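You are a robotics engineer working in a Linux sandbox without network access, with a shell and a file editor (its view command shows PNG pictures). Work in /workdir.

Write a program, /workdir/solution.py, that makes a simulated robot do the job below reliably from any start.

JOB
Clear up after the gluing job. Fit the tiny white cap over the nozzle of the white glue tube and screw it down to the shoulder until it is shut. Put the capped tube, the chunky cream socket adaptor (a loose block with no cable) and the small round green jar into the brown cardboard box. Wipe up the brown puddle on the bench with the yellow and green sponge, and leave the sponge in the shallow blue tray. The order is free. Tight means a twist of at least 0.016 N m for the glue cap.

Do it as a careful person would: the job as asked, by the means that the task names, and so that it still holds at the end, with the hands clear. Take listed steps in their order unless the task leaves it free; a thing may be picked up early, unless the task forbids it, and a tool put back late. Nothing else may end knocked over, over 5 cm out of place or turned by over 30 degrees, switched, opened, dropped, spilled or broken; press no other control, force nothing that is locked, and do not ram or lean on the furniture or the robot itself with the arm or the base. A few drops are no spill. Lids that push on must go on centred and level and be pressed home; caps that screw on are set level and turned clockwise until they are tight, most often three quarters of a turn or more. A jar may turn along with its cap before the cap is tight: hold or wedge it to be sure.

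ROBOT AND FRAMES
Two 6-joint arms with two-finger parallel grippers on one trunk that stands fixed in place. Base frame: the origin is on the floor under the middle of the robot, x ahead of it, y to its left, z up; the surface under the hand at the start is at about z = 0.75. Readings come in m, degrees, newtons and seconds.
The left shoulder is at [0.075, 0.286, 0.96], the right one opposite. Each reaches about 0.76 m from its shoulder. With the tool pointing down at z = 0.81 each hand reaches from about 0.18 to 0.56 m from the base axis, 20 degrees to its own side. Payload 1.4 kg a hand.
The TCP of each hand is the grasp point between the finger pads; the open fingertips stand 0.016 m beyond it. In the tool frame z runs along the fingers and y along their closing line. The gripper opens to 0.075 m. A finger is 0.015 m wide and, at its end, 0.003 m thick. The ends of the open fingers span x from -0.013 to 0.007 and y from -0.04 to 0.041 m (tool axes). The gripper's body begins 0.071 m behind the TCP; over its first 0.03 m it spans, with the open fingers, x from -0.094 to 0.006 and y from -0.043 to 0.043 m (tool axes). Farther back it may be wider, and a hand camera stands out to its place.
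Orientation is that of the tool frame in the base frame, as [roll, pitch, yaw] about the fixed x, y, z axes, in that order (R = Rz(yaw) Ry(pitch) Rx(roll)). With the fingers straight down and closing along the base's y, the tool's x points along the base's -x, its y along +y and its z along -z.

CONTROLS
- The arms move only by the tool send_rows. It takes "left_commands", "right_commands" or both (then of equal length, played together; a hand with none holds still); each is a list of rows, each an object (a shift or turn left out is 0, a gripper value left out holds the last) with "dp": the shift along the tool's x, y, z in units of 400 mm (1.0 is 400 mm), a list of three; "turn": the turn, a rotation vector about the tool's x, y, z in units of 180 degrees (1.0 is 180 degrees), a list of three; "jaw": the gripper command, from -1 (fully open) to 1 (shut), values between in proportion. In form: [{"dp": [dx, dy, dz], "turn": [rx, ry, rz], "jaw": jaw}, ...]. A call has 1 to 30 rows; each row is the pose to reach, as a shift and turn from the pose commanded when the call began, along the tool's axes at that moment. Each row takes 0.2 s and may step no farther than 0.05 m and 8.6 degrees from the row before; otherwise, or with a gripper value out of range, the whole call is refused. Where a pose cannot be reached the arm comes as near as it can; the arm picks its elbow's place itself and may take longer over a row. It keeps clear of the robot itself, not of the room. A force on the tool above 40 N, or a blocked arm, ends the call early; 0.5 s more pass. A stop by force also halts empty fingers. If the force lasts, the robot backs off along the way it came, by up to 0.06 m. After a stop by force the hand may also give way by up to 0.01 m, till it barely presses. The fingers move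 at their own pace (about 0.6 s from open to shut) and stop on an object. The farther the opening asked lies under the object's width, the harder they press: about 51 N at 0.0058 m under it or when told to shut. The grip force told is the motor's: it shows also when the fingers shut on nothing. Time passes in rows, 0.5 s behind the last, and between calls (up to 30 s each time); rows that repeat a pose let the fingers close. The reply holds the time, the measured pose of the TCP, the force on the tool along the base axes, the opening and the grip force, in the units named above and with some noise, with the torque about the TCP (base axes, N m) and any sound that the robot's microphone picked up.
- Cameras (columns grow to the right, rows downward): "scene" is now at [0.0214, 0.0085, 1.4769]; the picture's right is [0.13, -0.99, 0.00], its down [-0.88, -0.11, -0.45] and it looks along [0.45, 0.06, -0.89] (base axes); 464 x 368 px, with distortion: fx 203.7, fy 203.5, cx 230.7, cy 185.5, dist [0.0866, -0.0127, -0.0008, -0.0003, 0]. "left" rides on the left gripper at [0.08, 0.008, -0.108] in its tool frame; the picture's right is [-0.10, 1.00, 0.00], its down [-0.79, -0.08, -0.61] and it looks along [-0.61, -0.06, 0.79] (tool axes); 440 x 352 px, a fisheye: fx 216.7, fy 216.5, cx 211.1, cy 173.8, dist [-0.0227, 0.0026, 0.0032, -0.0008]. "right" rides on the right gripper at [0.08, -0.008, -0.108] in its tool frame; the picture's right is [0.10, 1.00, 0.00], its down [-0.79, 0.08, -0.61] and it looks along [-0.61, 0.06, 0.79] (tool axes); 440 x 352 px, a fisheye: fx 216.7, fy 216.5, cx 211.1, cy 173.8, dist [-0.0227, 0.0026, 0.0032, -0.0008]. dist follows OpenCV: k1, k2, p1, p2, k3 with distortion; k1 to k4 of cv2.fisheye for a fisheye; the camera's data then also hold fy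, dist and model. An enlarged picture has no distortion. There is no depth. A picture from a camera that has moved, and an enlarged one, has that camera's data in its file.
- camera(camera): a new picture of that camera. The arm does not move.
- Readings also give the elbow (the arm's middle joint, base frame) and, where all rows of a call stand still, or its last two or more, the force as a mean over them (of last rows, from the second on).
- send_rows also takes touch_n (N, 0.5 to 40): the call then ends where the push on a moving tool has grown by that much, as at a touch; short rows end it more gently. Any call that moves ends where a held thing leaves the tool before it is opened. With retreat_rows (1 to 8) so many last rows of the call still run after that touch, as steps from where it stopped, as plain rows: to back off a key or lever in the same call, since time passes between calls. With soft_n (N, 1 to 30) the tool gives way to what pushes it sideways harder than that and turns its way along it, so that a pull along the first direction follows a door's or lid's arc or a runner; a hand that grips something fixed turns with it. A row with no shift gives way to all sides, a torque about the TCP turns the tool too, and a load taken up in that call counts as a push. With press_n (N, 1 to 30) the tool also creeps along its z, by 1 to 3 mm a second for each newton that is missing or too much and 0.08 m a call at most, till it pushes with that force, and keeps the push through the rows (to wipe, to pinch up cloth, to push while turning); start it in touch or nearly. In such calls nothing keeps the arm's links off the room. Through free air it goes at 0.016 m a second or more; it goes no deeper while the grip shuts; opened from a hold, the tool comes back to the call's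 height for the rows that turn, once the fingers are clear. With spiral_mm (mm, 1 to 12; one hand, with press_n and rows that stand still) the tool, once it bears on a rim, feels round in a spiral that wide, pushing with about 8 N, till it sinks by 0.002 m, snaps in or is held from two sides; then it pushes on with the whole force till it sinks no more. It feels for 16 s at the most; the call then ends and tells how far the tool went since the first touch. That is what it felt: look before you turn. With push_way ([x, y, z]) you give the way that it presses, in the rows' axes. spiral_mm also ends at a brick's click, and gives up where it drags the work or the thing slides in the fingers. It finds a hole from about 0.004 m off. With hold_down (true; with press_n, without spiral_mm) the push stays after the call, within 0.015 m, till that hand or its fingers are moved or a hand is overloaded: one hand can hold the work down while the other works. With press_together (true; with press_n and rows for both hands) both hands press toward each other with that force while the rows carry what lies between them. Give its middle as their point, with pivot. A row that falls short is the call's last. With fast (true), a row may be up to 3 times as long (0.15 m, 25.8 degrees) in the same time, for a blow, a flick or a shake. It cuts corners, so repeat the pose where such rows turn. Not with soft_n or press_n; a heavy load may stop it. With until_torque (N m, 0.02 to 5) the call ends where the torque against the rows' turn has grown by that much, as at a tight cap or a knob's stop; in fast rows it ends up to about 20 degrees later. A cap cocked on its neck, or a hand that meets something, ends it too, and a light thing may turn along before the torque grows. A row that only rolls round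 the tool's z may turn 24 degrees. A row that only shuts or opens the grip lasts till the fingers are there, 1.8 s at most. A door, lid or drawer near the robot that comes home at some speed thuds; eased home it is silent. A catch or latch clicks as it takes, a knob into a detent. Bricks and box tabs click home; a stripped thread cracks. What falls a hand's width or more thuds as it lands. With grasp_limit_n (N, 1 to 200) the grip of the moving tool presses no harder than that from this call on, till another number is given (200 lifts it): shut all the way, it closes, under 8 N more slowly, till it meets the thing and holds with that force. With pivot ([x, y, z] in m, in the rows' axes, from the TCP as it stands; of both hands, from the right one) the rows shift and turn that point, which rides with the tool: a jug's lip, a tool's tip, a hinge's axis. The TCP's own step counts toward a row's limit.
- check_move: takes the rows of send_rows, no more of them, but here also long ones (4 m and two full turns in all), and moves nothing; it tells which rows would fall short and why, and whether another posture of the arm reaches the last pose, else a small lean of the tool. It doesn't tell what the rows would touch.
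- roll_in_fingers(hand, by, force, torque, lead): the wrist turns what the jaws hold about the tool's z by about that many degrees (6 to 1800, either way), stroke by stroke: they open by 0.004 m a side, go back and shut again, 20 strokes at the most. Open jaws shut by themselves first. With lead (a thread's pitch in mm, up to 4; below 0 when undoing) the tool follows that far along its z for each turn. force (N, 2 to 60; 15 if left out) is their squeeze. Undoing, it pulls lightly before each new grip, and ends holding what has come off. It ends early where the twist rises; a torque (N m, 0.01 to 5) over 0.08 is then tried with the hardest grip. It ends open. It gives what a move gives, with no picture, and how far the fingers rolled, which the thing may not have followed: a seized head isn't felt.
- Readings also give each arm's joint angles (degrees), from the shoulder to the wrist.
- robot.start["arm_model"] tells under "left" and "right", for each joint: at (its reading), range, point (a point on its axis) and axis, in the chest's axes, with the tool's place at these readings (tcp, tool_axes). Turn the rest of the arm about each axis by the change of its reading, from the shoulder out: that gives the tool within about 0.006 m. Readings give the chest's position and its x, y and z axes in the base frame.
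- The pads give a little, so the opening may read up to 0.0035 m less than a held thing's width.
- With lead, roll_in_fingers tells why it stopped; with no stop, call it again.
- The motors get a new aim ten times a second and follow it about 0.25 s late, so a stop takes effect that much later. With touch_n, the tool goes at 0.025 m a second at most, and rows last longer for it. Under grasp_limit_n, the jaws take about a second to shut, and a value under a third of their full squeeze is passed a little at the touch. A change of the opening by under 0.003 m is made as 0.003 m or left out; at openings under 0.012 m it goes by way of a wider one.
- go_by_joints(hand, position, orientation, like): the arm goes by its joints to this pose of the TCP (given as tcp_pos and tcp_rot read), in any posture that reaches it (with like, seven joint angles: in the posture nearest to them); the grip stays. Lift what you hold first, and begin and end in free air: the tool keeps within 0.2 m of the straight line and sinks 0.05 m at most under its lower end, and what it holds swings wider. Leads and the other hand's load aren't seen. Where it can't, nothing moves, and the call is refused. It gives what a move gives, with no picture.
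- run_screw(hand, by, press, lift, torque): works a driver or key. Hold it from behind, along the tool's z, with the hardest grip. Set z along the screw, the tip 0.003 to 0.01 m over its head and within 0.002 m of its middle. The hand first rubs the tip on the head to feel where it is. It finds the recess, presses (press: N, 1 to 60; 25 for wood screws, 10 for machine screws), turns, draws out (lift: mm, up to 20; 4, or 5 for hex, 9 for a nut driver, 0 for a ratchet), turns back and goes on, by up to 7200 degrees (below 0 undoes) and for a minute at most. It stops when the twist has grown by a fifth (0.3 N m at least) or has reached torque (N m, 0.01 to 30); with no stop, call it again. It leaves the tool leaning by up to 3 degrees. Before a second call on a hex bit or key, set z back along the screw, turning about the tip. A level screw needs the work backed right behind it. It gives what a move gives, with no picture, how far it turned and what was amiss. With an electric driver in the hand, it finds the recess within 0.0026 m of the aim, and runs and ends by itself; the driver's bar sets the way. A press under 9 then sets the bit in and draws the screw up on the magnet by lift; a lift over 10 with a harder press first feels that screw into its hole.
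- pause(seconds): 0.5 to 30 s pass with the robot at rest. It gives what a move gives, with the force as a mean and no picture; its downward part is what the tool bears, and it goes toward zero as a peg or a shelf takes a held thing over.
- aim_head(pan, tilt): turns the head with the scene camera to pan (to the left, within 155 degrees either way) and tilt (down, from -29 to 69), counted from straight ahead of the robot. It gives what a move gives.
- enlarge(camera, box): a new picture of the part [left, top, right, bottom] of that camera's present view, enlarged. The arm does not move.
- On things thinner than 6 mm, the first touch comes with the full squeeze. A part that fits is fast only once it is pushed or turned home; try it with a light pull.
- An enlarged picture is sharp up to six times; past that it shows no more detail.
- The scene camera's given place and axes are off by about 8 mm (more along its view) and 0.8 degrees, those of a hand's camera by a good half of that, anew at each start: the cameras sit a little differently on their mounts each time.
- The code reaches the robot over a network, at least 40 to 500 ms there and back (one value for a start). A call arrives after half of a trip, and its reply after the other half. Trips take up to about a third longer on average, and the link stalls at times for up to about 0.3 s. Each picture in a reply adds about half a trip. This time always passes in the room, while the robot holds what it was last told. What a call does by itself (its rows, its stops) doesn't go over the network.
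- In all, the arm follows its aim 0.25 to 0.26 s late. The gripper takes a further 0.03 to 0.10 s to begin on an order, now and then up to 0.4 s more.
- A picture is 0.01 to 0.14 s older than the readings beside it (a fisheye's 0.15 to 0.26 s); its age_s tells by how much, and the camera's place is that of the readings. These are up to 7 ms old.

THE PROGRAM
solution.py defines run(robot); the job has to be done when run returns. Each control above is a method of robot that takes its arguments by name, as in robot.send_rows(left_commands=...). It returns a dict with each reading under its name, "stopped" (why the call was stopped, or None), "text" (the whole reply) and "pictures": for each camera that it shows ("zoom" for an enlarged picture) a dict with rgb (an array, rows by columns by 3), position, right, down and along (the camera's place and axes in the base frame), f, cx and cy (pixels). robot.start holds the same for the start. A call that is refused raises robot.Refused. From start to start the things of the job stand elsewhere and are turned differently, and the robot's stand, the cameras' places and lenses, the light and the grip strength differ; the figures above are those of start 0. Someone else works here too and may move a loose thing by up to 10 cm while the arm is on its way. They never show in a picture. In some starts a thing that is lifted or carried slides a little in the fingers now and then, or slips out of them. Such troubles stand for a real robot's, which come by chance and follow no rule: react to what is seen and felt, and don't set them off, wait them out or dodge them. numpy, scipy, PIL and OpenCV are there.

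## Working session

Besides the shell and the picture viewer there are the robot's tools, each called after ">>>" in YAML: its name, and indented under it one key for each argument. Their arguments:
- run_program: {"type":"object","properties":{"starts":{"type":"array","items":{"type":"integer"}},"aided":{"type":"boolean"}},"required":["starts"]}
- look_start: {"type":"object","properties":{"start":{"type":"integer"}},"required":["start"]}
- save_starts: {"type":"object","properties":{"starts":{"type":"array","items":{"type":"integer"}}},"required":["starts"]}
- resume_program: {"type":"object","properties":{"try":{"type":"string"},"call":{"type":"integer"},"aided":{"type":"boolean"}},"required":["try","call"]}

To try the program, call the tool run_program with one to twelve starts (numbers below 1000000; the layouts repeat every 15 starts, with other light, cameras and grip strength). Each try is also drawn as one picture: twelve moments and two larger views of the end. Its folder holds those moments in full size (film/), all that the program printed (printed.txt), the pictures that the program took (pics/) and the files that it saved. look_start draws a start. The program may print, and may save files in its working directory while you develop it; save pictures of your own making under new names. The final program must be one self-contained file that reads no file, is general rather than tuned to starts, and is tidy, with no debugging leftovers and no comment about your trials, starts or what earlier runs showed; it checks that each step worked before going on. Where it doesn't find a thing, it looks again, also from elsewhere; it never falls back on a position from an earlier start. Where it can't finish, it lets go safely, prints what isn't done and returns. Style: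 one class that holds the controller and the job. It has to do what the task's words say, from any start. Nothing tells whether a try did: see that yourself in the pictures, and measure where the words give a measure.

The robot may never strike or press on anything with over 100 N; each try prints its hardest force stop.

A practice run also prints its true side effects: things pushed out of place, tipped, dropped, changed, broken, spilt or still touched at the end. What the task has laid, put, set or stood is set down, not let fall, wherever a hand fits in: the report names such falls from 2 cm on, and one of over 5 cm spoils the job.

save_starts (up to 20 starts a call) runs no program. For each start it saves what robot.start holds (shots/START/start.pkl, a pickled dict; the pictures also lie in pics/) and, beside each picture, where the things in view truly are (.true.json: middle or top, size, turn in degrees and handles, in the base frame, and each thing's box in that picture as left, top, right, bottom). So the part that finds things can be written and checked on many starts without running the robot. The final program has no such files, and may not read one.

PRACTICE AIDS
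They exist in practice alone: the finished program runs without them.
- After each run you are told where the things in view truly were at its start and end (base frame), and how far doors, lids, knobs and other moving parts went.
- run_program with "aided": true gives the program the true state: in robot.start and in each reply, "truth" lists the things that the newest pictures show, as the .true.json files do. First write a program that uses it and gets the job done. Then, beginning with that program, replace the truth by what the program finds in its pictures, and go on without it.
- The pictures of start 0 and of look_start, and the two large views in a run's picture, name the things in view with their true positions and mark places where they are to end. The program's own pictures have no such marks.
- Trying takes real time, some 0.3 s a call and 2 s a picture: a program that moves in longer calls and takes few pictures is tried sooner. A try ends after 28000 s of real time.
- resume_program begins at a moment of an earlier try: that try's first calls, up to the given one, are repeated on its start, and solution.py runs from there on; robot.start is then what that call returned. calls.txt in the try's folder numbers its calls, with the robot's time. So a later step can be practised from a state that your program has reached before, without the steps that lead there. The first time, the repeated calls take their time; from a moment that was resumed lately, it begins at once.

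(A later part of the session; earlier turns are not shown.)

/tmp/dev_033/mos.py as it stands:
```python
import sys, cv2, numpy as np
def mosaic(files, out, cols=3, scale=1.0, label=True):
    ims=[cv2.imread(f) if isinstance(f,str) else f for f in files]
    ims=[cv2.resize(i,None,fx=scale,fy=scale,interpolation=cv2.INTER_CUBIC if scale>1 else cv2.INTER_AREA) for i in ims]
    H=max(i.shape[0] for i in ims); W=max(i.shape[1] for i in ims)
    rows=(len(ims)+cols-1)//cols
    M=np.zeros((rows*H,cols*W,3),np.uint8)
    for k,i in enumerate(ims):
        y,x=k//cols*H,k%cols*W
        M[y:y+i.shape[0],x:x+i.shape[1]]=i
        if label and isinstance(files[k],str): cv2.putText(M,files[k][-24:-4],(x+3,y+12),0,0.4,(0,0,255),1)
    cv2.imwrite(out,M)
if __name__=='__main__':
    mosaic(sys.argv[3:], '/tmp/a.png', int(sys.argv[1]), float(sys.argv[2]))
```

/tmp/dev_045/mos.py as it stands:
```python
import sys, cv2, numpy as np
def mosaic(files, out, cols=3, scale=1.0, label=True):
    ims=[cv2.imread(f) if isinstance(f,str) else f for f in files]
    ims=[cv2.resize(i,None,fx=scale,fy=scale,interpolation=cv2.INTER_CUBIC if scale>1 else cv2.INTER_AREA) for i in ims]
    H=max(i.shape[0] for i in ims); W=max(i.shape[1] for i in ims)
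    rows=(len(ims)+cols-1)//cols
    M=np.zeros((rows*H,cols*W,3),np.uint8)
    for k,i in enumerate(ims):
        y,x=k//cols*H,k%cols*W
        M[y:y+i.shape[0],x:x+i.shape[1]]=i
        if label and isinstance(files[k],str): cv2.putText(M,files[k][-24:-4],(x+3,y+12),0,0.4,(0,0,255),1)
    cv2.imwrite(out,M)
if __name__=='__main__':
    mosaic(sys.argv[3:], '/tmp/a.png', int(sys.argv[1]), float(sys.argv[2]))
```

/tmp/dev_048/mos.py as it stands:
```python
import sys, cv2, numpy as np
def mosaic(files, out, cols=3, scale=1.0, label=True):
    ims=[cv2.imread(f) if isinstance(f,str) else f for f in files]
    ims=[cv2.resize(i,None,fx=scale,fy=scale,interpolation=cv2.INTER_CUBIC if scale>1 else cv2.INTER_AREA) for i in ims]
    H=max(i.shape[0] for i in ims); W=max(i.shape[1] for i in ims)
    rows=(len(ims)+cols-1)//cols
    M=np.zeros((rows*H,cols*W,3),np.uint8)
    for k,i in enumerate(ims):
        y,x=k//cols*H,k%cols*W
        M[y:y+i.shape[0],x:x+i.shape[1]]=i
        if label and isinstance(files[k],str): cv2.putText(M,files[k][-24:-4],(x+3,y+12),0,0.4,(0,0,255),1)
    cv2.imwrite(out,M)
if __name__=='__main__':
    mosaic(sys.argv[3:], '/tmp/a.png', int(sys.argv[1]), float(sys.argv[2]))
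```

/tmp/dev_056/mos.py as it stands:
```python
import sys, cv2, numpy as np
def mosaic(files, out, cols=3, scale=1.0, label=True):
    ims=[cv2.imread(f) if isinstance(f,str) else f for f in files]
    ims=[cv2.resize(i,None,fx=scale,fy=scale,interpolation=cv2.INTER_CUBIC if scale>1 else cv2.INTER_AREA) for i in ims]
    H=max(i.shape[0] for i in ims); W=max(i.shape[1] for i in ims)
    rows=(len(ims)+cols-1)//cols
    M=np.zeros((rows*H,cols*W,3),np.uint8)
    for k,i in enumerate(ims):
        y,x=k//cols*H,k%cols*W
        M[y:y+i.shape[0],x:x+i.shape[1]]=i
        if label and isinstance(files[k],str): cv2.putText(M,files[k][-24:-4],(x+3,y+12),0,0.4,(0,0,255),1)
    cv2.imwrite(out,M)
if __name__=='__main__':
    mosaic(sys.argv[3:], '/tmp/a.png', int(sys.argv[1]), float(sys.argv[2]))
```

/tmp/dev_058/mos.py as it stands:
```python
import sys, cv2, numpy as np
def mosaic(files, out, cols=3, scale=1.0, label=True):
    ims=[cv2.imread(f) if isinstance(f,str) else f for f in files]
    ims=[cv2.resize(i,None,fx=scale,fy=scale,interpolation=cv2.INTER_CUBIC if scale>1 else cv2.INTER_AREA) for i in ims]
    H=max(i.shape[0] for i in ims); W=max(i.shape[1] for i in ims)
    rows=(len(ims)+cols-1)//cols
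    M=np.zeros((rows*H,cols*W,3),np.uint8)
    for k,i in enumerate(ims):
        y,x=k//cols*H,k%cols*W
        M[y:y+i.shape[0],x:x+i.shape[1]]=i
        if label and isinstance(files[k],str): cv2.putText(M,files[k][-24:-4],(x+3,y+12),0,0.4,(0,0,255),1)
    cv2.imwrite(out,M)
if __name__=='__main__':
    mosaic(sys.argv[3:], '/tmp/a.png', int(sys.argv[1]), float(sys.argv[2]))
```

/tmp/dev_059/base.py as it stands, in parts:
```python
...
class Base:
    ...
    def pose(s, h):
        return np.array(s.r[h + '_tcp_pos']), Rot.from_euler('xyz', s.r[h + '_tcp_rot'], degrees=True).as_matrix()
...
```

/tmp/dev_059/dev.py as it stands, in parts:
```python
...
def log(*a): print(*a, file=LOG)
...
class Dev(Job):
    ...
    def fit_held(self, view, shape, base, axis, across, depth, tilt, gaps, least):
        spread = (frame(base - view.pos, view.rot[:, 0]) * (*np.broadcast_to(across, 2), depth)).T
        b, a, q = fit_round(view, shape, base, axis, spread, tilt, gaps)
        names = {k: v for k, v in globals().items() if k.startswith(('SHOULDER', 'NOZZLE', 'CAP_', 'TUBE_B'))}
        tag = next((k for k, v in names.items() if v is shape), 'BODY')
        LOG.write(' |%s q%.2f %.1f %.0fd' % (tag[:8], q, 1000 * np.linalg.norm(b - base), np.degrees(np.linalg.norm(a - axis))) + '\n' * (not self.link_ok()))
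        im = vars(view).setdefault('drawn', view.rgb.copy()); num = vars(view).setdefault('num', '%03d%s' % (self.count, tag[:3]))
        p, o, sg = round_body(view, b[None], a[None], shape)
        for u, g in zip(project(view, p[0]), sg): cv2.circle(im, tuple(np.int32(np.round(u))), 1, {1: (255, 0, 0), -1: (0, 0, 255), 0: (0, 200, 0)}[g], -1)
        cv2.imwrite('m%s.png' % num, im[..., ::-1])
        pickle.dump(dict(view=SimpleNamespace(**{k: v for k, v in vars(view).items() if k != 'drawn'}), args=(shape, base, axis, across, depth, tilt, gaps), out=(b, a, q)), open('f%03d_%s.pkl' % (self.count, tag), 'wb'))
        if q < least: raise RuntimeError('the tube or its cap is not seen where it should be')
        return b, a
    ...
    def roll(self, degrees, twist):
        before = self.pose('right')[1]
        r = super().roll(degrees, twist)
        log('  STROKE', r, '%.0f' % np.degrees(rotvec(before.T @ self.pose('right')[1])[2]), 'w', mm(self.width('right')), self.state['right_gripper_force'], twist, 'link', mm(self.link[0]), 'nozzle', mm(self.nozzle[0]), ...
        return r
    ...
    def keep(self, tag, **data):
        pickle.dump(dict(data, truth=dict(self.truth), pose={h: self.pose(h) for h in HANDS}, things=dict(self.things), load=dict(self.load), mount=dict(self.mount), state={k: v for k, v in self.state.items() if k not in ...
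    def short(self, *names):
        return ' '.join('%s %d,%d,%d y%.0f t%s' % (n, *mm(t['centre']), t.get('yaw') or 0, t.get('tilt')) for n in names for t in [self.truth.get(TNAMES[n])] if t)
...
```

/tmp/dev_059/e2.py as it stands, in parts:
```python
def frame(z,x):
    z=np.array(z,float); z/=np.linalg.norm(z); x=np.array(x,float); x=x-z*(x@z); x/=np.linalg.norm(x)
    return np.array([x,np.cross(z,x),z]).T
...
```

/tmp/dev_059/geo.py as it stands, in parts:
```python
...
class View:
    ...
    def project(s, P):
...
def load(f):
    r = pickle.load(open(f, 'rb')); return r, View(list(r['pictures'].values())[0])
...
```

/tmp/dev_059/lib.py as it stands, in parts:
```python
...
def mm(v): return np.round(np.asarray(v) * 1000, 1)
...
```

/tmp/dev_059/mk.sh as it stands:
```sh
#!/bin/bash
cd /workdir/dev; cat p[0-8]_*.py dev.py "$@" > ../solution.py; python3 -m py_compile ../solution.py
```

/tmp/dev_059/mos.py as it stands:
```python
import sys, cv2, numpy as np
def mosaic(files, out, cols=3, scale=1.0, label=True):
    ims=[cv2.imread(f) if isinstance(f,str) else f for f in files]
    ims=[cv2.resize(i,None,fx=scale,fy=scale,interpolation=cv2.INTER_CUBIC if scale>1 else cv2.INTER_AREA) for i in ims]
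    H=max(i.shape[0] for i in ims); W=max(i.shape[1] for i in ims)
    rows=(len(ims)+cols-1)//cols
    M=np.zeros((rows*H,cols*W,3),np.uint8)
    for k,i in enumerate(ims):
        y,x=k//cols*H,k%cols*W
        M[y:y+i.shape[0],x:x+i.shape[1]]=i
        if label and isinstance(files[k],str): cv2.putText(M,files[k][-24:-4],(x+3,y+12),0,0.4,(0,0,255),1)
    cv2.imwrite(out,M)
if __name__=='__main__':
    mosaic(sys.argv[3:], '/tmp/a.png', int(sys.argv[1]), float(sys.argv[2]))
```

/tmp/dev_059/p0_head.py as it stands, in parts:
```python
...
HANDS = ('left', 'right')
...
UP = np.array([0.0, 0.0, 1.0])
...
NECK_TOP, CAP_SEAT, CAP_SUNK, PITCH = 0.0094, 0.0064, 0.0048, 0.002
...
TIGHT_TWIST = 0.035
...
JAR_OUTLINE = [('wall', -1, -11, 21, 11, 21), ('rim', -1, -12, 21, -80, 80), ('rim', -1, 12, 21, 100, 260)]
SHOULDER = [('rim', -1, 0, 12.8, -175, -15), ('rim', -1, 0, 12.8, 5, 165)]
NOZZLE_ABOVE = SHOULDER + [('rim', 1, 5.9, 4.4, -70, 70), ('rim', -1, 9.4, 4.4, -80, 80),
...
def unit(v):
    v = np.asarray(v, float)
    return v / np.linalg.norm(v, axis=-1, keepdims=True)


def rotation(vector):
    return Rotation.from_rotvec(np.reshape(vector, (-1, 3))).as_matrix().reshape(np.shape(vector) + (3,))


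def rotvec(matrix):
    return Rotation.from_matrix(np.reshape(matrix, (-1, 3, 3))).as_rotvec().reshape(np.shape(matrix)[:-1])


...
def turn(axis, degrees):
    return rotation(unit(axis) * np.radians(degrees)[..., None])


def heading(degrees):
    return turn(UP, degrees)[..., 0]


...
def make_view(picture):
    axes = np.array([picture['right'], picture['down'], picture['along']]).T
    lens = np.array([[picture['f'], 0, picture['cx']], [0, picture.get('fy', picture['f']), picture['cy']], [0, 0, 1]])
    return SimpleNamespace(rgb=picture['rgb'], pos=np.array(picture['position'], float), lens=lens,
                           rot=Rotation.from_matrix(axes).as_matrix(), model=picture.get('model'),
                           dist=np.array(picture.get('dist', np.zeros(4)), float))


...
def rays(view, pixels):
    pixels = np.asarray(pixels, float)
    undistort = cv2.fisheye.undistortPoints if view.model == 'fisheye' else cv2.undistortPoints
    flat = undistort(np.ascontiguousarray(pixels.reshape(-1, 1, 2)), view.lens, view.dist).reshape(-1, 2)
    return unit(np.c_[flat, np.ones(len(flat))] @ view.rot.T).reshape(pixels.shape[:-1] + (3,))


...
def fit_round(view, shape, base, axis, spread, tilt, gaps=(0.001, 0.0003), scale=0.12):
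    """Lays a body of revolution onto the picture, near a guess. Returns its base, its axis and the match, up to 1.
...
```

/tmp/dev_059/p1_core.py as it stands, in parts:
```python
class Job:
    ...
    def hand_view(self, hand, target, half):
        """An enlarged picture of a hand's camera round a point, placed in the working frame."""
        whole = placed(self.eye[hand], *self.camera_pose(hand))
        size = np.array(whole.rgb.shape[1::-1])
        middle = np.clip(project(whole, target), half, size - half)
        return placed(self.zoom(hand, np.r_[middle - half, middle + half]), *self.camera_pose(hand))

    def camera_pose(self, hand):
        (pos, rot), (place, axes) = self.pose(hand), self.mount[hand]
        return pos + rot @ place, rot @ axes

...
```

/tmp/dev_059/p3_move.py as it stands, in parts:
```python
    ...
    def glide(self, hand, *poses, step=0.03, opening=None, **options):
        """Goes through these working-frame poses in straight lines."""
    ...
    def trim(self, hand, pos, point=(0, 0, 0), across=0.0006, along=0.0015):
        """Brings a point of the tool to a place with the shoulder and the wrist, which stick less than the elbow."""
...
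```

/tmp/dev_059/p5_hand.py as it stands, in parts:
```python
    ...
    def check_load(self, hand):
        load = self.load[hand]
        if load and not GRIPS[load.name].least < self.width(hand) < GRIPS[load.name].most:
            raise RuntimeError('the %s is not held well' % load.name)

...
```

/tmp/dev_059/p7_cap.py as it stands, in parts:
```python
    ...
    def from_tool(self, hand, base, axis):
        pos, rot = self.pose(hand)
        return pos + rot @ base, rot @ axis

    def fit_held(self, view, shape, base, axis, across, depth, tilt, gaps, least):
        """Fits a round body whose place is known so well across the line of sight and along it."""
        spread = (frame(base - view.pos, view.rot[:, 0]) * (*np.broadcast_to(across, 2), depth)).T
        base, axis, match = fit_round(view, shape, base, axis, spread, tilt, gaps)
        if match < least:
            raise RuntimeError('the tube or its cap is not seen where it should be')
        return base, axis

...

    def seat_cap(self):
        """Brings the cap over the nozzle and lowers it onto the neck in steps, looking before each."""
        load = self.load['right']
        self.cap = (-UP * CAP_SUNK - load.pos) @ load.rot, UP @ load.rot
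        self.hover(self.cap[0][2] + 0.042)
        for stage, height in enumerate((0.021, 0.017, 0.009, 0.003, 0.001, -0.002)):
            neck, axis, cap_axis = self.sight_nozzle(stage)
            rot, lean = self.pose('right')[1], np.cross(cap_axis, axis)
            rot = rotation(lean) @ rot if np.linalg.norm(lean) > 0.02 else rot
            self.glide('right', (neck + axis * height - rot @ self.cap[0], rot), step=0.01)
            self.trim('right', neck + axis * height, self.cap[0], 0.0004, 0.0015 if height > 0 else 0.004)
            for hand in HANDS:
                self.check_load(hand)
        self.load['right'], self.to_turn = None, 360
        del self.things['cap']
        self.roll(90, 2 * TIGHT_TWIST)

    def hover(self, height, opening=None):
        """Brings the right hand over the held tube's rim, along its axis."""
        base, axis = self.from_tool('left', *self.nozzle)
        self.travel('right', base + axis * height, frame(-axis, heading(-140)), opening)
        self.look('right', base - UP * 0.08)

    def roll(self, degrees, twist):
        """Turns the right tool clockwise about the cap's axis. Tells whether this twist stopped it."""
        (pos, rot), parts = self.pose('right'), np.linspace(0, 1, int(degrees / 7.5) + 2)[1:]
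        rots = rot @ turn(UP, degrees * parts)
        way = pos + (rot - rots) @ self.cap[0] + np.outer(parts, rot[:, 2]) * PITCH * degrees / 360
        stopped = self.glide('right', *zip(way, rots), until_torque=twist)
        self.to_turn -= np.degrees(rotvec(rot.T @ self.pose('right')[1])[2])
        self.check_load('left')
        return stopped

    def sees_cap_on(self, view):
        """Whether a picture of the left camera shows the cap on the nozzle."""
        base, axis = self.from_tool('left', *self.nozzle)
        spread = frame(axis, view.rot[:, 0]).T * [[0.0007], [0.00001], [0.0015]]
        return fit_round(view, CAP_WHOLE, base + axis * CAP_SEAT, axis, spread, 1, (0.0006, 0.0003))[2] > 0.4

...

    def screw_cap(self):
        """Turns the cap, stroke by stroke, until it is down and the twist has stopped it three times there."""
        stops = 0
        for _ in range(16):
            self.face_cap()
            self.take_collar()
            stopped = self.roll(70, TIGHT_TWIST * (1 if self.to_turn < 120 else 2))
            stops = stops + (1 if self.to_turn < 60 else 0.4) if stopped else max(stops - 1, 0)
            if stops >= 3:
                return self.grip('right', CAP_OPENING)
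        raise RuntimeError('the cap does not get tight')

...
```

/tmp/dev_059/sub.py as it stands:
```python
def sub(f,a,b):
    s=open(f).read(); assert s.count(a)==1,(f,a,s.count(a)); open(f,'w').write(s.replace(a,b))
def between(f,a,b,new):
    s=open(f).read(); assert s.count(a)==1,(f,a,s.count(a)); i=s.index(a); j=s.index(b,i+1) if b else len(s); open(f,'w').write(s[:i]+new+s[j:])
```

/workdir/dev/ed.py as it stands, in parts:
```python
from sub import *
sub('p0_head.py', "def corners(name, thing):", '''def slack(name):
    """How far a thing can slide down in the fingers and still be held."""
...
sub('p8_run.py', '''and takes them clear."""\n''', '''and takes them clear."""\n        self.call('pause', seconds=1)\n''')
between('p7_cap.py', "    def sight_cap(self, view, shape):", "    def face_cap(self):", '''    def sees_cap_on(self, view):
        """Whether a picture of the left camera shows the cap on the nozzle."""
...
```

View /tmp/a.png

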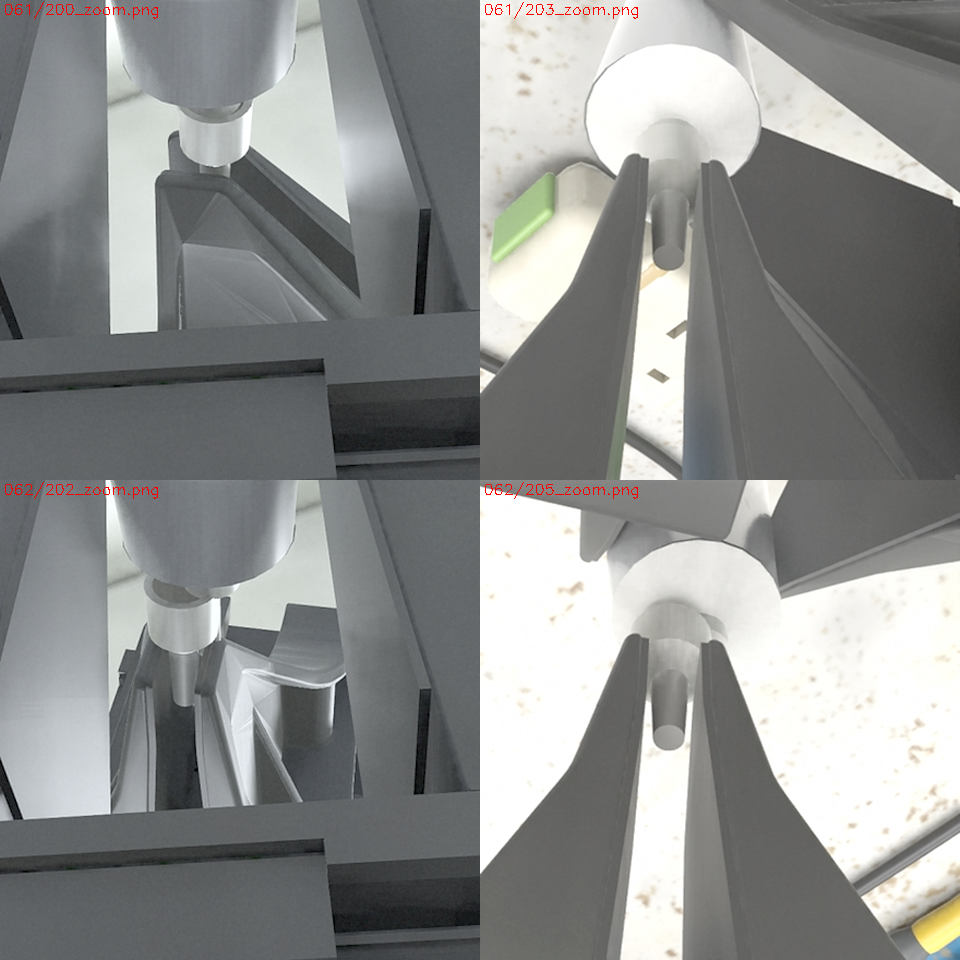

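```bash
cd /workdir/runs/059_start86/pics; python3 - <<'EOF'
import sys; sys.path.insert(0,'/workdir/dev')
from mos import mosaic
import cv2
n=[352,355,364,373,389,394,395,398,409,418,423,424,428,436,445,451,454,462,466,467,470,471,480,481,482,491,492,497,498,506,507,510,511,519,520,533,534,544,554,560,563,576,581,584,593,597,598,599]
ims=[]
for k in n:
    i=cv2.imread('%03d_zoom.png'%k); i=cv2.resize(i,(200,200),interpolation=cv2.INTER_AREA); cv2.putText(i,str(k),(3,14),0,0.5,(0,0,255),1); ims.append(i)
mosaic(ims,'/tmp/a.png',8,1.0)
EOF
sed -n 310,350p ../calls.txt | awk '{printf "%s:%s:%s ", $1, $2, $4}'
```

```text
310:539.4:enlarge 311:539.7:enlarge 312:554.4:send_rows 313:555.7:send_rows 314:556.9:pause 315:557.0:enlarge 316:557.5:enlarge 317:558.9:send_rows 318:560.0:pause 319:560.1:enlarge 320:561.7:send_rows 321:562.9:send_rows 322:565.4:send_rows 323:566.6:send_rows 324:571.1:send_rows 325:574.0:send_rows 326:575.1:pause 327:575.2:enlarge 328:580.0:send_rows 329:580.9:send_rows 330:582.5:pause 331:585.4:send_rows 332:592.1:send_rows 333:595.9:send_rows 334:597.0:pause 335:597.2:enlarge 336:602.2:send_rows 337:606.5:send_rows 338:608.0:send_rows 339:611.0:send_rows 340:614.9:send_rows 341:617.0:send_rows 342:619.2:send_rows 343:620.1:go_by_joints 344:620.9:send_rows 345:627.6:send_rows 346:628.4:send_rows 347:629.2:send_rows 348:630.1:go_by_joints 349:630.2:enlarge 350:630.5:enlarge 
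```

View /tmp/a.png

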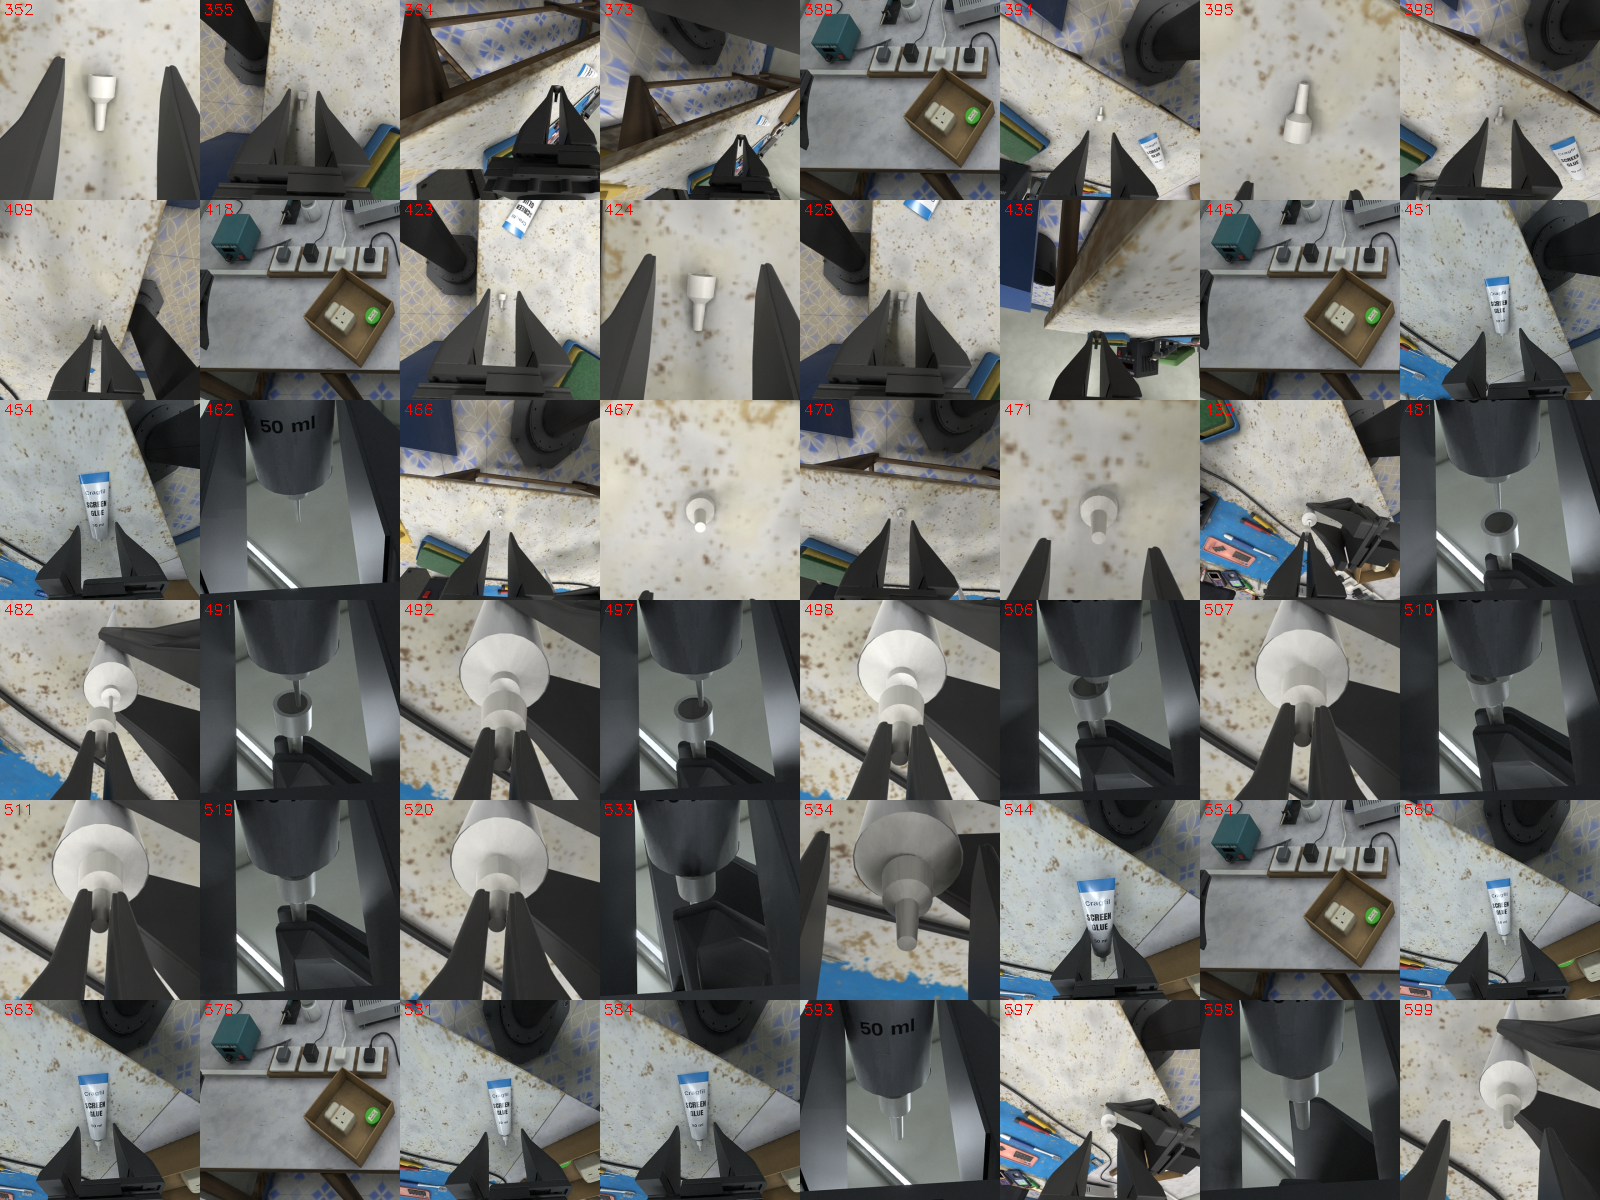

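```bash
cd /workdir/runs/059_start86/pics; python3 - <<'EOF'
import sys; sys.path.insert(0,'/workdir/dev')
from mos import mosaic
import cv2, json, numpy as np
n=[533,534,603,604,654,655]
ims=[]
for k in n:
    i=cv2.imread('%03d_zoom.png'%k); cv2.putText(i,str(k),(3,14),0,0.5,(0,0,255),1); ims.append(i)
mosaic(ims,'/tmp/a.png',3,1.0)
for k in (355,364,373,409,436): print(k, json.load(open('%03d_zoom.json'%k)))
EOF
cd /workdir; cat > solution.py <<'EOF'
def run(robot):
    print(robot.start['text'])
EOF
```

```text
355 {'position': [0.3127, -0.3233, 0.9208], 'right': [0.9988, 0.0488, -0.0038], 'down': [0.0488, -0.9988, -0.0074], 'along': [-0.0042, 0.0072, -1.0], 'f': 263.9, 'cx': 229.4, 'cy': 224.1, 'age_s': 0.212}
364 {'position': [0.1538, -0.3568, 0.8738], 'right': [0.038, 0.7167, 0.6964], 'down': [0.6392, -0.5531, 0.5343], 'along': [0.768, 0.4249, -0.4792], 'f': 203.4, 'cx': 346.1, 'cy': 208.9, 'age_s': 0.223}
373 {'position': [0.1646, -0.3668, 0.8792], 'right': [0.0213, 0.7154, 0.6984], 'down': [0.6404, -0.5462, 0.54], 'along': [0.7678, 0.4357, -0.4697], 'f': 145.1, 'cx': 310.9, 'cy': 310.9, 'age_s': 0.214}
409 {'position': [0.3041, -0.3509, 0.8992], 'right': [-0.9996, -0.0263, 0.0041], 'down': [-0.0184, 0.7976, 0.6029], 'along': [-0.0191, 0.6027, -0.7978], 'f': 233.1, 'cx': 217.6, 'cy': 298.5, 'age_s': 0.21}
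436 {'position': [0.2329, -0.1484, 0.7923], 'right': [0.8578, 0.5135, -0.0205], 'down': [0.0362, -0.0208, 0.9991], 'along': [0.5126, -0.8578, -0.0364], 'f': 225.4, 'cx': 215.0, 'cy': 312.2, 'age_s': 0.209}
```

View /tmp/a.png

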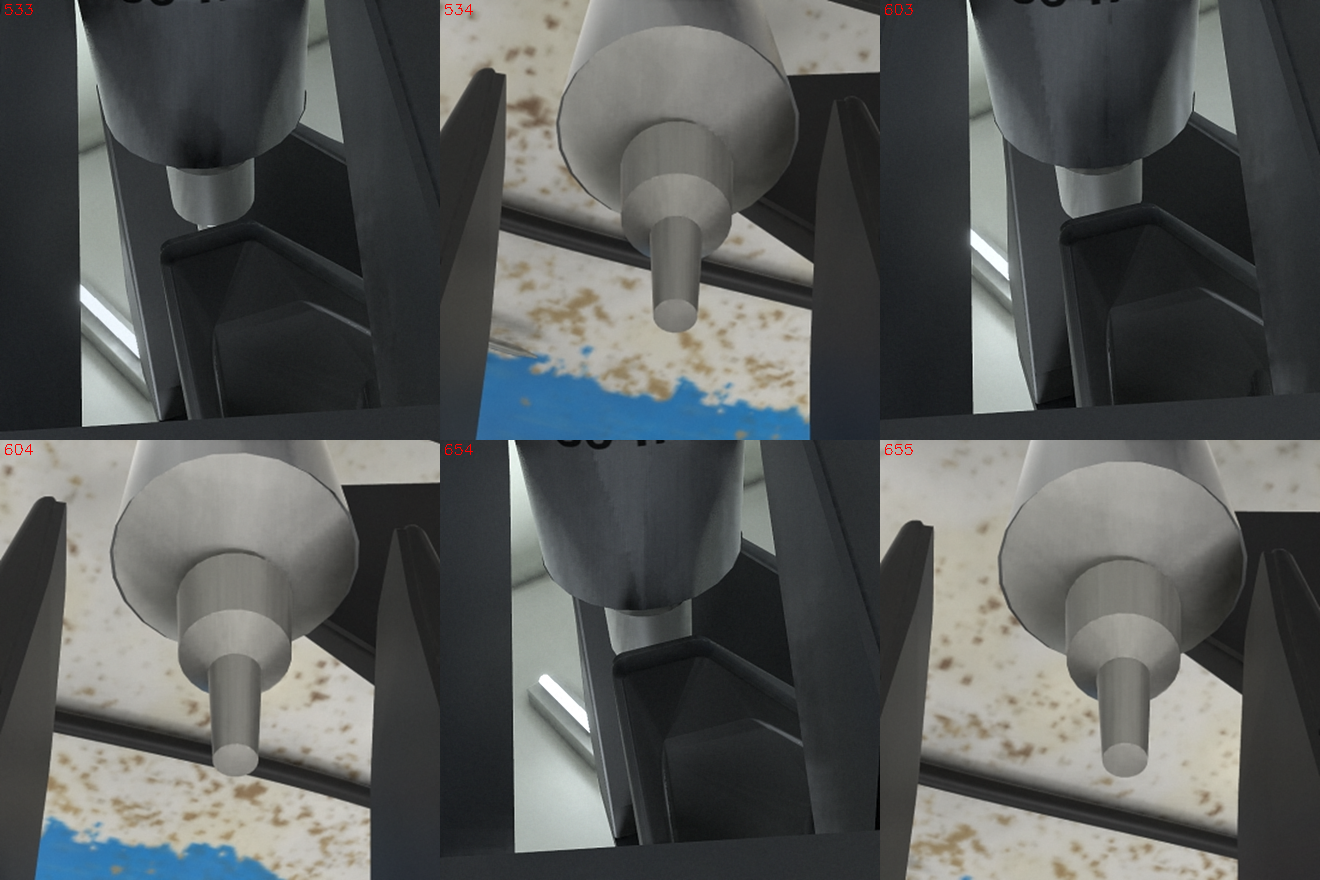

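>>> resume_program:
  try: "059_start86"
  call: 329

```text
start 86: the program ran to its end; ended at 583 s after 0 calls; force stops 0; side effects: none; picture: runs/064_start86/film.png
truly, at the start (base frame, m): screen glue tube middle [0.45, -0.059, 0.796], turned 89.0 degrees; box for repaired phones middle [0.386, 0.237, 0.78], turned -121.0 degrees; cream socket adaptor middle [0.45, -0.064, 0.769], turned 90.0 degrees; flux jar middle [0.47, 0.07, 0.762], turned 90.0 degrees; sponge middle [0.289, -0.311, 0.766]; parts tray top [0.429, -0.399, 0.751], turned 58.0 degrees; green flux lid middle [0.47, 0.07, 0.771], turned 90.0 degrees; hot air station plug middle [0.56, 0.2, 0.783], turned 90.0 degrees; hot air station flex middle [0.563, -0.032, 0.757]; grey phone battery middle [0.595, 0.05, 0.753], turned 172.0 degrees; parts tray middle [0.429, -0.399, 0.759], turned 60.0 degrees; charging hub plug middle [0.56, 0.297, 0.783], turned 90.0 degrees; yellow screwdriver middle [0.563, -0.178, 0.756], turned 87.0 degrees; hot air heat knob middle [0.519, -0.402, 0.808], turned to -0.0 degrees (shut -120.0, open 120.0)
truly, at the end (base frame, m): screen glue tube middle [0.343, -0.11, 0.758], turned -121.0 degrees; box for repaired phones middle [0.386, 0.237, 0.78], turned -121.0 degrees; cream socket adaptor middle [0.379, 0.273, 0.772], turned -121.0 degrees; sponge middle [0.43, -0.398, 0.768]; parts tray top [0.429, -0.399, 0.751], turned 58.0 degrees; glue cap middle [0.381, -0.213, 0.754], turned 79.0 degrees; parts tray middle [0.429, -0.399, 0.759], turned 60.0 degrees; hot air heat knob middle [0.519, -0.402, 0.808], turned to -0.0 degrees (shut -120.0, open 120.0); yellow screwdriver middle [0.563, -0.178, 0.756], turned 87.0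 degrees; red screwdriver middle [0.586, -0.188, 0.756], turned 98.0 degrees; hot air station middle [0.595, -0.416, 0.817], turned -90.0 degrees; hot air cradle middle [0.643, -0.338, 0.78], turned 90.0 degrees; hot air handpiece middle [0.634, -0.338, 0.795], turned -180.0 degrees; soldering station plug middle [0.56, 0.491, 0.783], turned 90.0 degrees; black phone charger middle [0.56, 0.394, 0.792], turned 90.0 degrees; hot air station flex middle [0.563, -0.032, 0.757]
truly, parts that move: hot air heat knob turns from -120 (shut) to 120 (open) degrees: -0 at the start, -0 to -0 on the way, -0 at the end; iron heat knob turns from -120 (shut) to 120 (open) degrees: 0 at the start, 0 to 0 on the way, 0 at the end
clock: 583.0
left_tcp_pos: [0.2212, 0.4738, 1.0021]
left_tcp_rot: [-176.8, -1.5, 178.7]
left_ft_force: [0.8, 0.3, 0.1]
left_ft_torque: [0.0, 0.03, 0.03]
left_width: 0.0564
left_gripper_force: 0.0
left_joint angles: [-40.9, 2.2, 0.0, 97.6, 83.4, 88.7, -42.2]
left_elbow: [0.0831, 0.3198, 1.2241]
right_tcp_pos: [0.2557, -0.2936, 0.8072]
right_tcp_rot: [136.0, 3.8, 166.9]
right_ft_force: [2.6, -3.7, 3.0]
right_ft_torque: [-0.11, 0.42, 0.26]
right_width: 0.0
right_gripper_force: 24.3
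right_joint angles: [-29.2, 19.0, 0.0, 140.1, 32.4, 47.1, -22.2]
right_elbow: [0.1531, -0.3521, 1.2099]
right hand out of reach, approached as far as the arm can: row 1 (row 1: the arm would meet the robot's body; short by 0.005 m and 7.0 degrees)
right joints allow a turn about the tool's z of: [110.0, 0.0]
chest position: [0.0, 0.0001, 0.96]
chest axes: [[1.0, 0.0, 0.0], [0.0, 1.0, 0.0], [0.0, 0.0, 1.0]]
head pan, tilt: [0.1, 58.0]
```

```bash
cd /workdir/dev; cat lib.py | head -30; cat > t22.py <<'EOF'
import glob, pickle, sys, re
from lib import *
from multiprocessing import Pool
EITHER = [('rim', 0, 0, 12.8, -175, -15), ('rim', 0, 0, 12.8, 5, 165)]
def one(f):
    d = pickle.load(open(f, 'rb')); v = d['view']; shape, base, axis, across, depth, tilt, gaps = d['args']
    spread = (frame(base - v.pos, v.rot[:, 0]) * (*np.broadcast_to(across, 2), depth)).T
    b0, a0, q0 = d['out']
    b, a, q = fit_round(v, EITHER, base, axis, spread, tilt, gaps)
    return f, across, q0, q, np.linalg.norm(project(v, b) - project(v, b0)) / v.lens[0, 0] * np.linalg.norm(b0 - v.pos) * 1000
if __name__ == '__main__':
    fs = sorted(sum([glob.glob('/workdir/runs/%s_*/f*_SHOULDER.pkl' % r) for r in ('053', '056', '058', '060')], []))
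    R = Pool(8).map(one, fs)
    for first in (True, False):
        S = [r for r in R if (r[1] > 0.005) == first]
        A = np.array([r[2:] for r in S]); print(first, len(S), 'q0', np.percentile(A[:, 0], (0, 2, 10, 50, 90)).round(2), 'q', np.percentile(A[:, 1], (0, 2, 10, 50, 90)).round(2), 'd', np.percentile(A[:, 2], (50, 90, 98, 100)).round(2))
        for r in sorted(S, key=lambda r: r[2])[:8]: print('  low', r[0][14:], np.round(r[2:], 2))
        for r in sorted(S, key=lambda r: -r[4])[:8]: print('  far', r[0][14:], np.round(r[2:], 2))
EOF
nproc; time python3 t22.py
```

```text
import glob, pickle, sys, os
src = ''.join(open(f).read() for f in sorted(glob.glob('/workdir/dev/p[0-8]_*.py')))
exec(compile(src, 'lib_src', 'exec'), globals())
np.set_printoptions(suppress=True, precision=4, linewidth=200)
from mos import mosaic
def mm(v): return np.round(np.asarray(v) * 1000, 1)
def ld(f): return pickle.load(open(glob.glob(f)[0] if '*' in f else f, 'rb'))
def offline(start=0):
    return Job(SimpleNamespace(start=ld('/workdir/shots/%d/start.pkl' % start)))
def show(ims, cols=3, scale=1.0): mosaic([np.ascontiguousarray(i[..., ::-1]) if i.ndim == 3 else cv2.cvtColor(i, cv2.COLOR_GRAY2BGR) for i in ims], '/tmp/a.png', cols, scale)
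def draw(view, shape, base, axis, k=2, im=None):
    im = cv2.resize(view.rgb, None, fx=k, fy=k, interpolation=cv2.INTER_CUBIC) if im is None else im
    p, o, s = round_body(view, np.array([base]), np.array([axis]), shape)
    for u, sg in zip(project(view, p[0]), s): cv2.circle(im, tuple(np.int32(np.round((u + 0.5) * k - 0.5))), 1, {1: (255, 0, 0), -1: (0, 0, 255), 0: (0, 200, 0)}[sg], -1)
    return im
2
True 26 q0 [0.9  0.91 0.95 0.98 0.98] q [0.88 0.89 0.94 0.97 0.98] d [0.01 0.03 0.09 0.13]
  low 058_start72/f135_SHOULDER.pkl [0.9  0.88 0.13]
  low 056_start5/f212_SHOULDER.pkl [0.92 0.9  0.01]
  low 056_start10/f294_SHOULDER.pkl [0.95 0.93 0.  ]
  low 058_start81/f186_SHOULDER.pkl [0.96 0.94 0.01]
  low 058_start77/f142_SHOULDER.pkl [0.96 0.95 0.02]
  low 053_start62/f135_SHOULDER.pkl [0.96 0.95 0.01]
  low 058_start79/f159_SHOULDER.pkl [0.97 0.96 0.01]
  low 058_start75/f135_SHOULDER.pkl [0.97 0.96 0.02]
  far 058_start72/f135_SHOULDER.pkl [0.9  0.88 0.13]
  far 056_start12/f167_SHOULDER.pkl [0.98 0.98 0.04]
  far 056_start2/f159_SHOULDER.pkl [0.98 0.97 0.03]
  far 056_start9/f194_SHOULDER.pkl [0.98 0.97 0.03]
  far 058_start77/f142_SHOULDER.pkl [0.96 0.95 0.02]
  far 053_start69/f134_SHOULDER.pkl [0.98 0.97 0.02]
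  far 058_start75/f135_SHOULDER.pkl [0.97 0.96 0.02]
  far 058_start80/f139_SHOULDER.pkl [0.98 0.97 0.02]
False 246 q0 [0.5  0.63 0.68 0.79 0.87] q [0.56 0.63 0.67 0.78 0.85] d [0.06 0.26 0.38 0.85]
  low 058_start73/f215_SHOULDER.pkl [0.5  0.71 0.53]
  low 058_start79/f187_SHOULDER.pkl [0.55 0.6  0.03]
  low 058_start79/f197_SHOULDER.pkl [0.58 0.56 0.13]
  low 058_start73/f207_SHOULDER.pkl [0.59 0.67 0.26]
  low 058_start73/f224_SHOULDER.pkl [0.62 0.71 0.04]
  low 058_start71/f233_SHOULDER.pkl [0.63 0.71 0.22]
  low 058_start73/f199_SHOULDER.pkl [0.63 0.68 0.28]
  low 053_start52/f191_SHOULDER.pkl [0.63 0.68 0.35]
  far 053_start64/f239_SHOULDER.pkl [0.66 0.59 0.85]
  far 058_start73/f215_SHOULDER.pkl [0.5  0.71 0.53]
  far 053_start61/f202_SHOULDER.pkl [0.75 0.68 0.52]
  far 053_start51/f221_SHOULDER.pkl [0.69 0.71 0.4 ]
  far 053_start52/f183_SHOULDER.pkl [0.66 0.72 0.39]
  far 056_start10/f356_SHOULDER.pkl [0.74 0.72 0.38]
  far 056_start10/f376_SHOULDER.pkl [0.83 0.78 0.36]
  far 058_start77/f190_SHOULDER.pkl [0.7  0.72 0.35]
real	0m22.943s
user	0m34.676s
sys	0m9.672s
```

```bash
cd /workdir/dev; cat > /tmp/ed2.py <<'EOF'
import sys
sys.path.insert(0, '/workdir/dev')
from sub import sub, between
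sub('p0_head.py', "SHOULDER = [('rim', -1, 0, 12.8, -175, -15), ('rim', -1, 0, 12.8, 5, 165)]", "SHOULDER = [('rim', 0, 0, 12.8, -175, -15), ('rim', 0, 0, 12.8, 5, 165)]")
between('p7_cap.py', "    def seat_cap(self):", "    def hover(self", '''    def lower_cap(self, depth):
        """Brings the cap over the nozzle and lowers it so far onto the neck, in steps, looking before each."""
        self.hover(self.cap[0][2] + 0.042)
        self.link = None
        for stage, height in enumerate((0.021, 0.017, 0.009, 0.003, 0.001, -depth)):
            neck, axis, cap_axis = self.sight_nozzle(stage)
            rot, lean = self.pose('right')[1], np.cross(cap_axis, axis)
            rot = rotation(lean) @ rot if np.linalg.norm(lean) > 0.02 else rot
            self.glide('right', (neck + axis * height - rot @ self.cap[0], rot), step=0.01)
            self.trim('right', neck + axis * height, self.cap[0], 0.0004, 0.0015 if height > 0 else 0.004)
            for hand in HANDS:
                self.check_load(hand)

    def cap_has_caught(self):
        """Whether the cap is still on the middle of the tube after a turn, which takes a loose one aside."""
        mouth, axis = self.from_tool('right', *self.cap)
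        view, middle = self.hand_view('right', mouth + axis * 0.008, 45), mouth - axis * (NECK_TOP - 0.002)
        rim = self.fit_held(view, SHOULDER, middle, axis, 0.003, 0.0001, 0, (0.0012, 0.0003), 0.4)[0]
        return np.linalg.norm(rim - middle) < 0.0025

    def seat_cap(self):
        """Sets the cap on the neck and gives it a first turn, anew and deeper until the thread catches."""
        load = self.load['right']
        self.cap = (-UP * CAP_SUNK - load.pos) @ load.rot, UP @ load.rot
        for depth in (0.002, 0.003, 0.004):
            self.lower_cap(depth)
            self.roll(90, 2 * TIGHT_TWIST)
            if self.cap_has_caught():
                self.load['right'], self.to_turn = None, 270
                del self.things['cap']
                return
            self.roll(-100, 2 * TIGHT_TWIST)
        raise RuntimeError("the cap's thread does not catch")

''')
between('p7_cap.py', "    def roll(self", "    def sees_cap_on", '''    def roll(self, degrees, twist):
        """Turns the right tool clockwise about the cap's axis. Tells whether this twist stopped it, and the turn."""
        (pos, rot), parts = self.pose('right'), np.linspace(0, 1, int(abs(degrees) / 7.5) + 2)[1:]
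        rots = rot @ turn(UP, degrees * parts)
        way = pos + (rot - rots) @ self.cap[0] + np.outer(parts, rot[:, 2]) * PITCH * degrees / 360
        stopped = self.glide('right', *zip(way, rots), until_torque=twist)
        self.check_load('left')
        return stopped, np.degrees(rotvec(rot.T @ self.pose('right')[1])[2])

''')
sub('p7_cap.py', '''            self.roll(90, 2 * TIGHT_TWIST)
            if self.cap_has_caught():
                self.load['right'], self.to_turn = None, 270
''', '''            angle = self.roll(90, 2 * TIGHT_TWIST)[1]
            if self.cap_has_caught():
                self.load['right'], self.to_turn = None, 360 - angle
''')
sub('p7_cap.py', "self.roll(-100, 2 * TIGHT_TWIST)", "self.roll(-angle - 10, 2 * TIGHT_TWIST)")
sub('p7_cap.py', '''            stopped = self.roll(70, TIGHT_TWIST * (1 if self.to_turn < 120 else 2))
''', '''            stopped, angle = self.roll(70, TIGHT_TWIST * (1 if self.to_turn < 120 else 2))
            self.to_turn -= angle
''')
sub('dev.py', "log('  STROKE', r,", "log('  STROKE', r[0],")
sub('dev.py', "    def screw_cap(self):", '''    def cap_has_caught(self):
        mouth, axis = self.from_tool('right', *self.cap)
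        r = super().cap_has_caught(); b = self.last_fit
        view = self.hand_view('left', self.from_tool('left', *self.nozzle)[0] + axis * 0.018, 37) if getattr(self, 'extra', 0) else None
        if view: cv2.imwrite('c%03d.png' % self.count, view.rgb[..., ::-1]); self.keep('caught', view=view, nozzle=self.nozzle, cap=self.cap)
        d = b - mouth + axis * (NECK_TOP - 0.002)
        log('  CAUGHT', r, '%.1f' % (1000 * np.linalg.norm(d)), mm(d @ self.camera_pose('right')[1]), self.short('cap', 'tube')); return r
    def screw_cap(self):''')
sub('dev.py', "        if q < least: raise", "        self.last_fit = b\n        if q < least: raise")
EOF
python3 /tmp/ed2.py; cat > e18.py <<'EOF'
class Exp(Dev):
    extra = 1
    def chores(self):
        return [c for c in super().chores() if c.wording == 'cap the tube']
    def pack(self, name):
        raise SystemExit(0)
    def sight_nozzle(self, stage):
        neck, axis, cap_axis = super().sight_nozzle(stage)
        return neck + (getattr(self, 'aside', 0) if stage >= 4 else 0), axis, cap_axis
    def seat_cap(self):
        load = self.load['right']
        self.cap = (-UP * CAP_SUNK - load.pos) @ load.rot, UP @ load.rot
        rnd = np.random.default_rng(int(self.state['clock'] * 10))
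        if not getattr(self, 'cycled', 0):
            self.cycled = 1
            for depth, side in ((-0.0015, 0), (0.0, 0.001), (0.001, 0), (0.002, 0.0015), (0.004, 0.0015), (0.002, 0)):
                self.aside = heading(rnd.uniform(0, 360)) * side
                log('TRIAL', depth, mm(self.aside))
                self.lower_cap(depth)
                self.aside = 0
                self.sight_nozzle(6)
                angle = self.roll(90, 2 * TIGHT_TWIST)[1]
                self.cap_has_caught()
                self.roll(-angle - 10, 2 * TIGHT_TWIST)
        log('TRIAL final')
        super().seat_cap()
def run(robot):
    Exp(robot).run()
EOF
./mk.sh e18.py; cat > t23.py <<'EOF'
from lib import *
import json
for k in (534, 604, 655):
    f = '/workdir/runs/059_start86/pics/%03d_zoom' % k
    d = json.load(open(f + '.json')); d['rgb'] = cv2.imread(f + '.png')[..., ::-1].copy(); v = make_view(d)
    c = {534: (238, 122), 604: (235, 112), 655: (242, 120)}[k]; r = {534: 119, 604: 123, 655: 122}[k]
    ray = rays(v, np.array([c], float))[0]; base = v.pos + ray * 0.0128 * v.lens[0, 0] / r / (ray @ v.rot[:, 2])
    axis = unit([0.06, -0.1, 1])
    spread = (frame(base - v.pos, v.rot[:, 0]) * (0.002, 0.002, 0.002)).T
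    for shape in (SHOULDER, [('rim', -1, 0, 12.8, -175, -15), ('rim', -1, 0, 12.8, 5, 165)]):
        b, a, q = fit_round(v, shape, base, axis, spread, 0, (0.0008, 0.0003)); print(k, shape[0][1], round(q, 2), project(v, b))
EOF
python3 t23.py
```

```text
534 0 0.78 [235.5161 132.4008]
534 -1 0.41 [183.9986 122.6577]
604 0 0.83 [230.8446 120.374 ]
604 -1 0.3 [186.7193 120.3262]
655 0 0.83 [238.6918 131.5158]
655 -1 0.66 [244.0744 131.0727]
```

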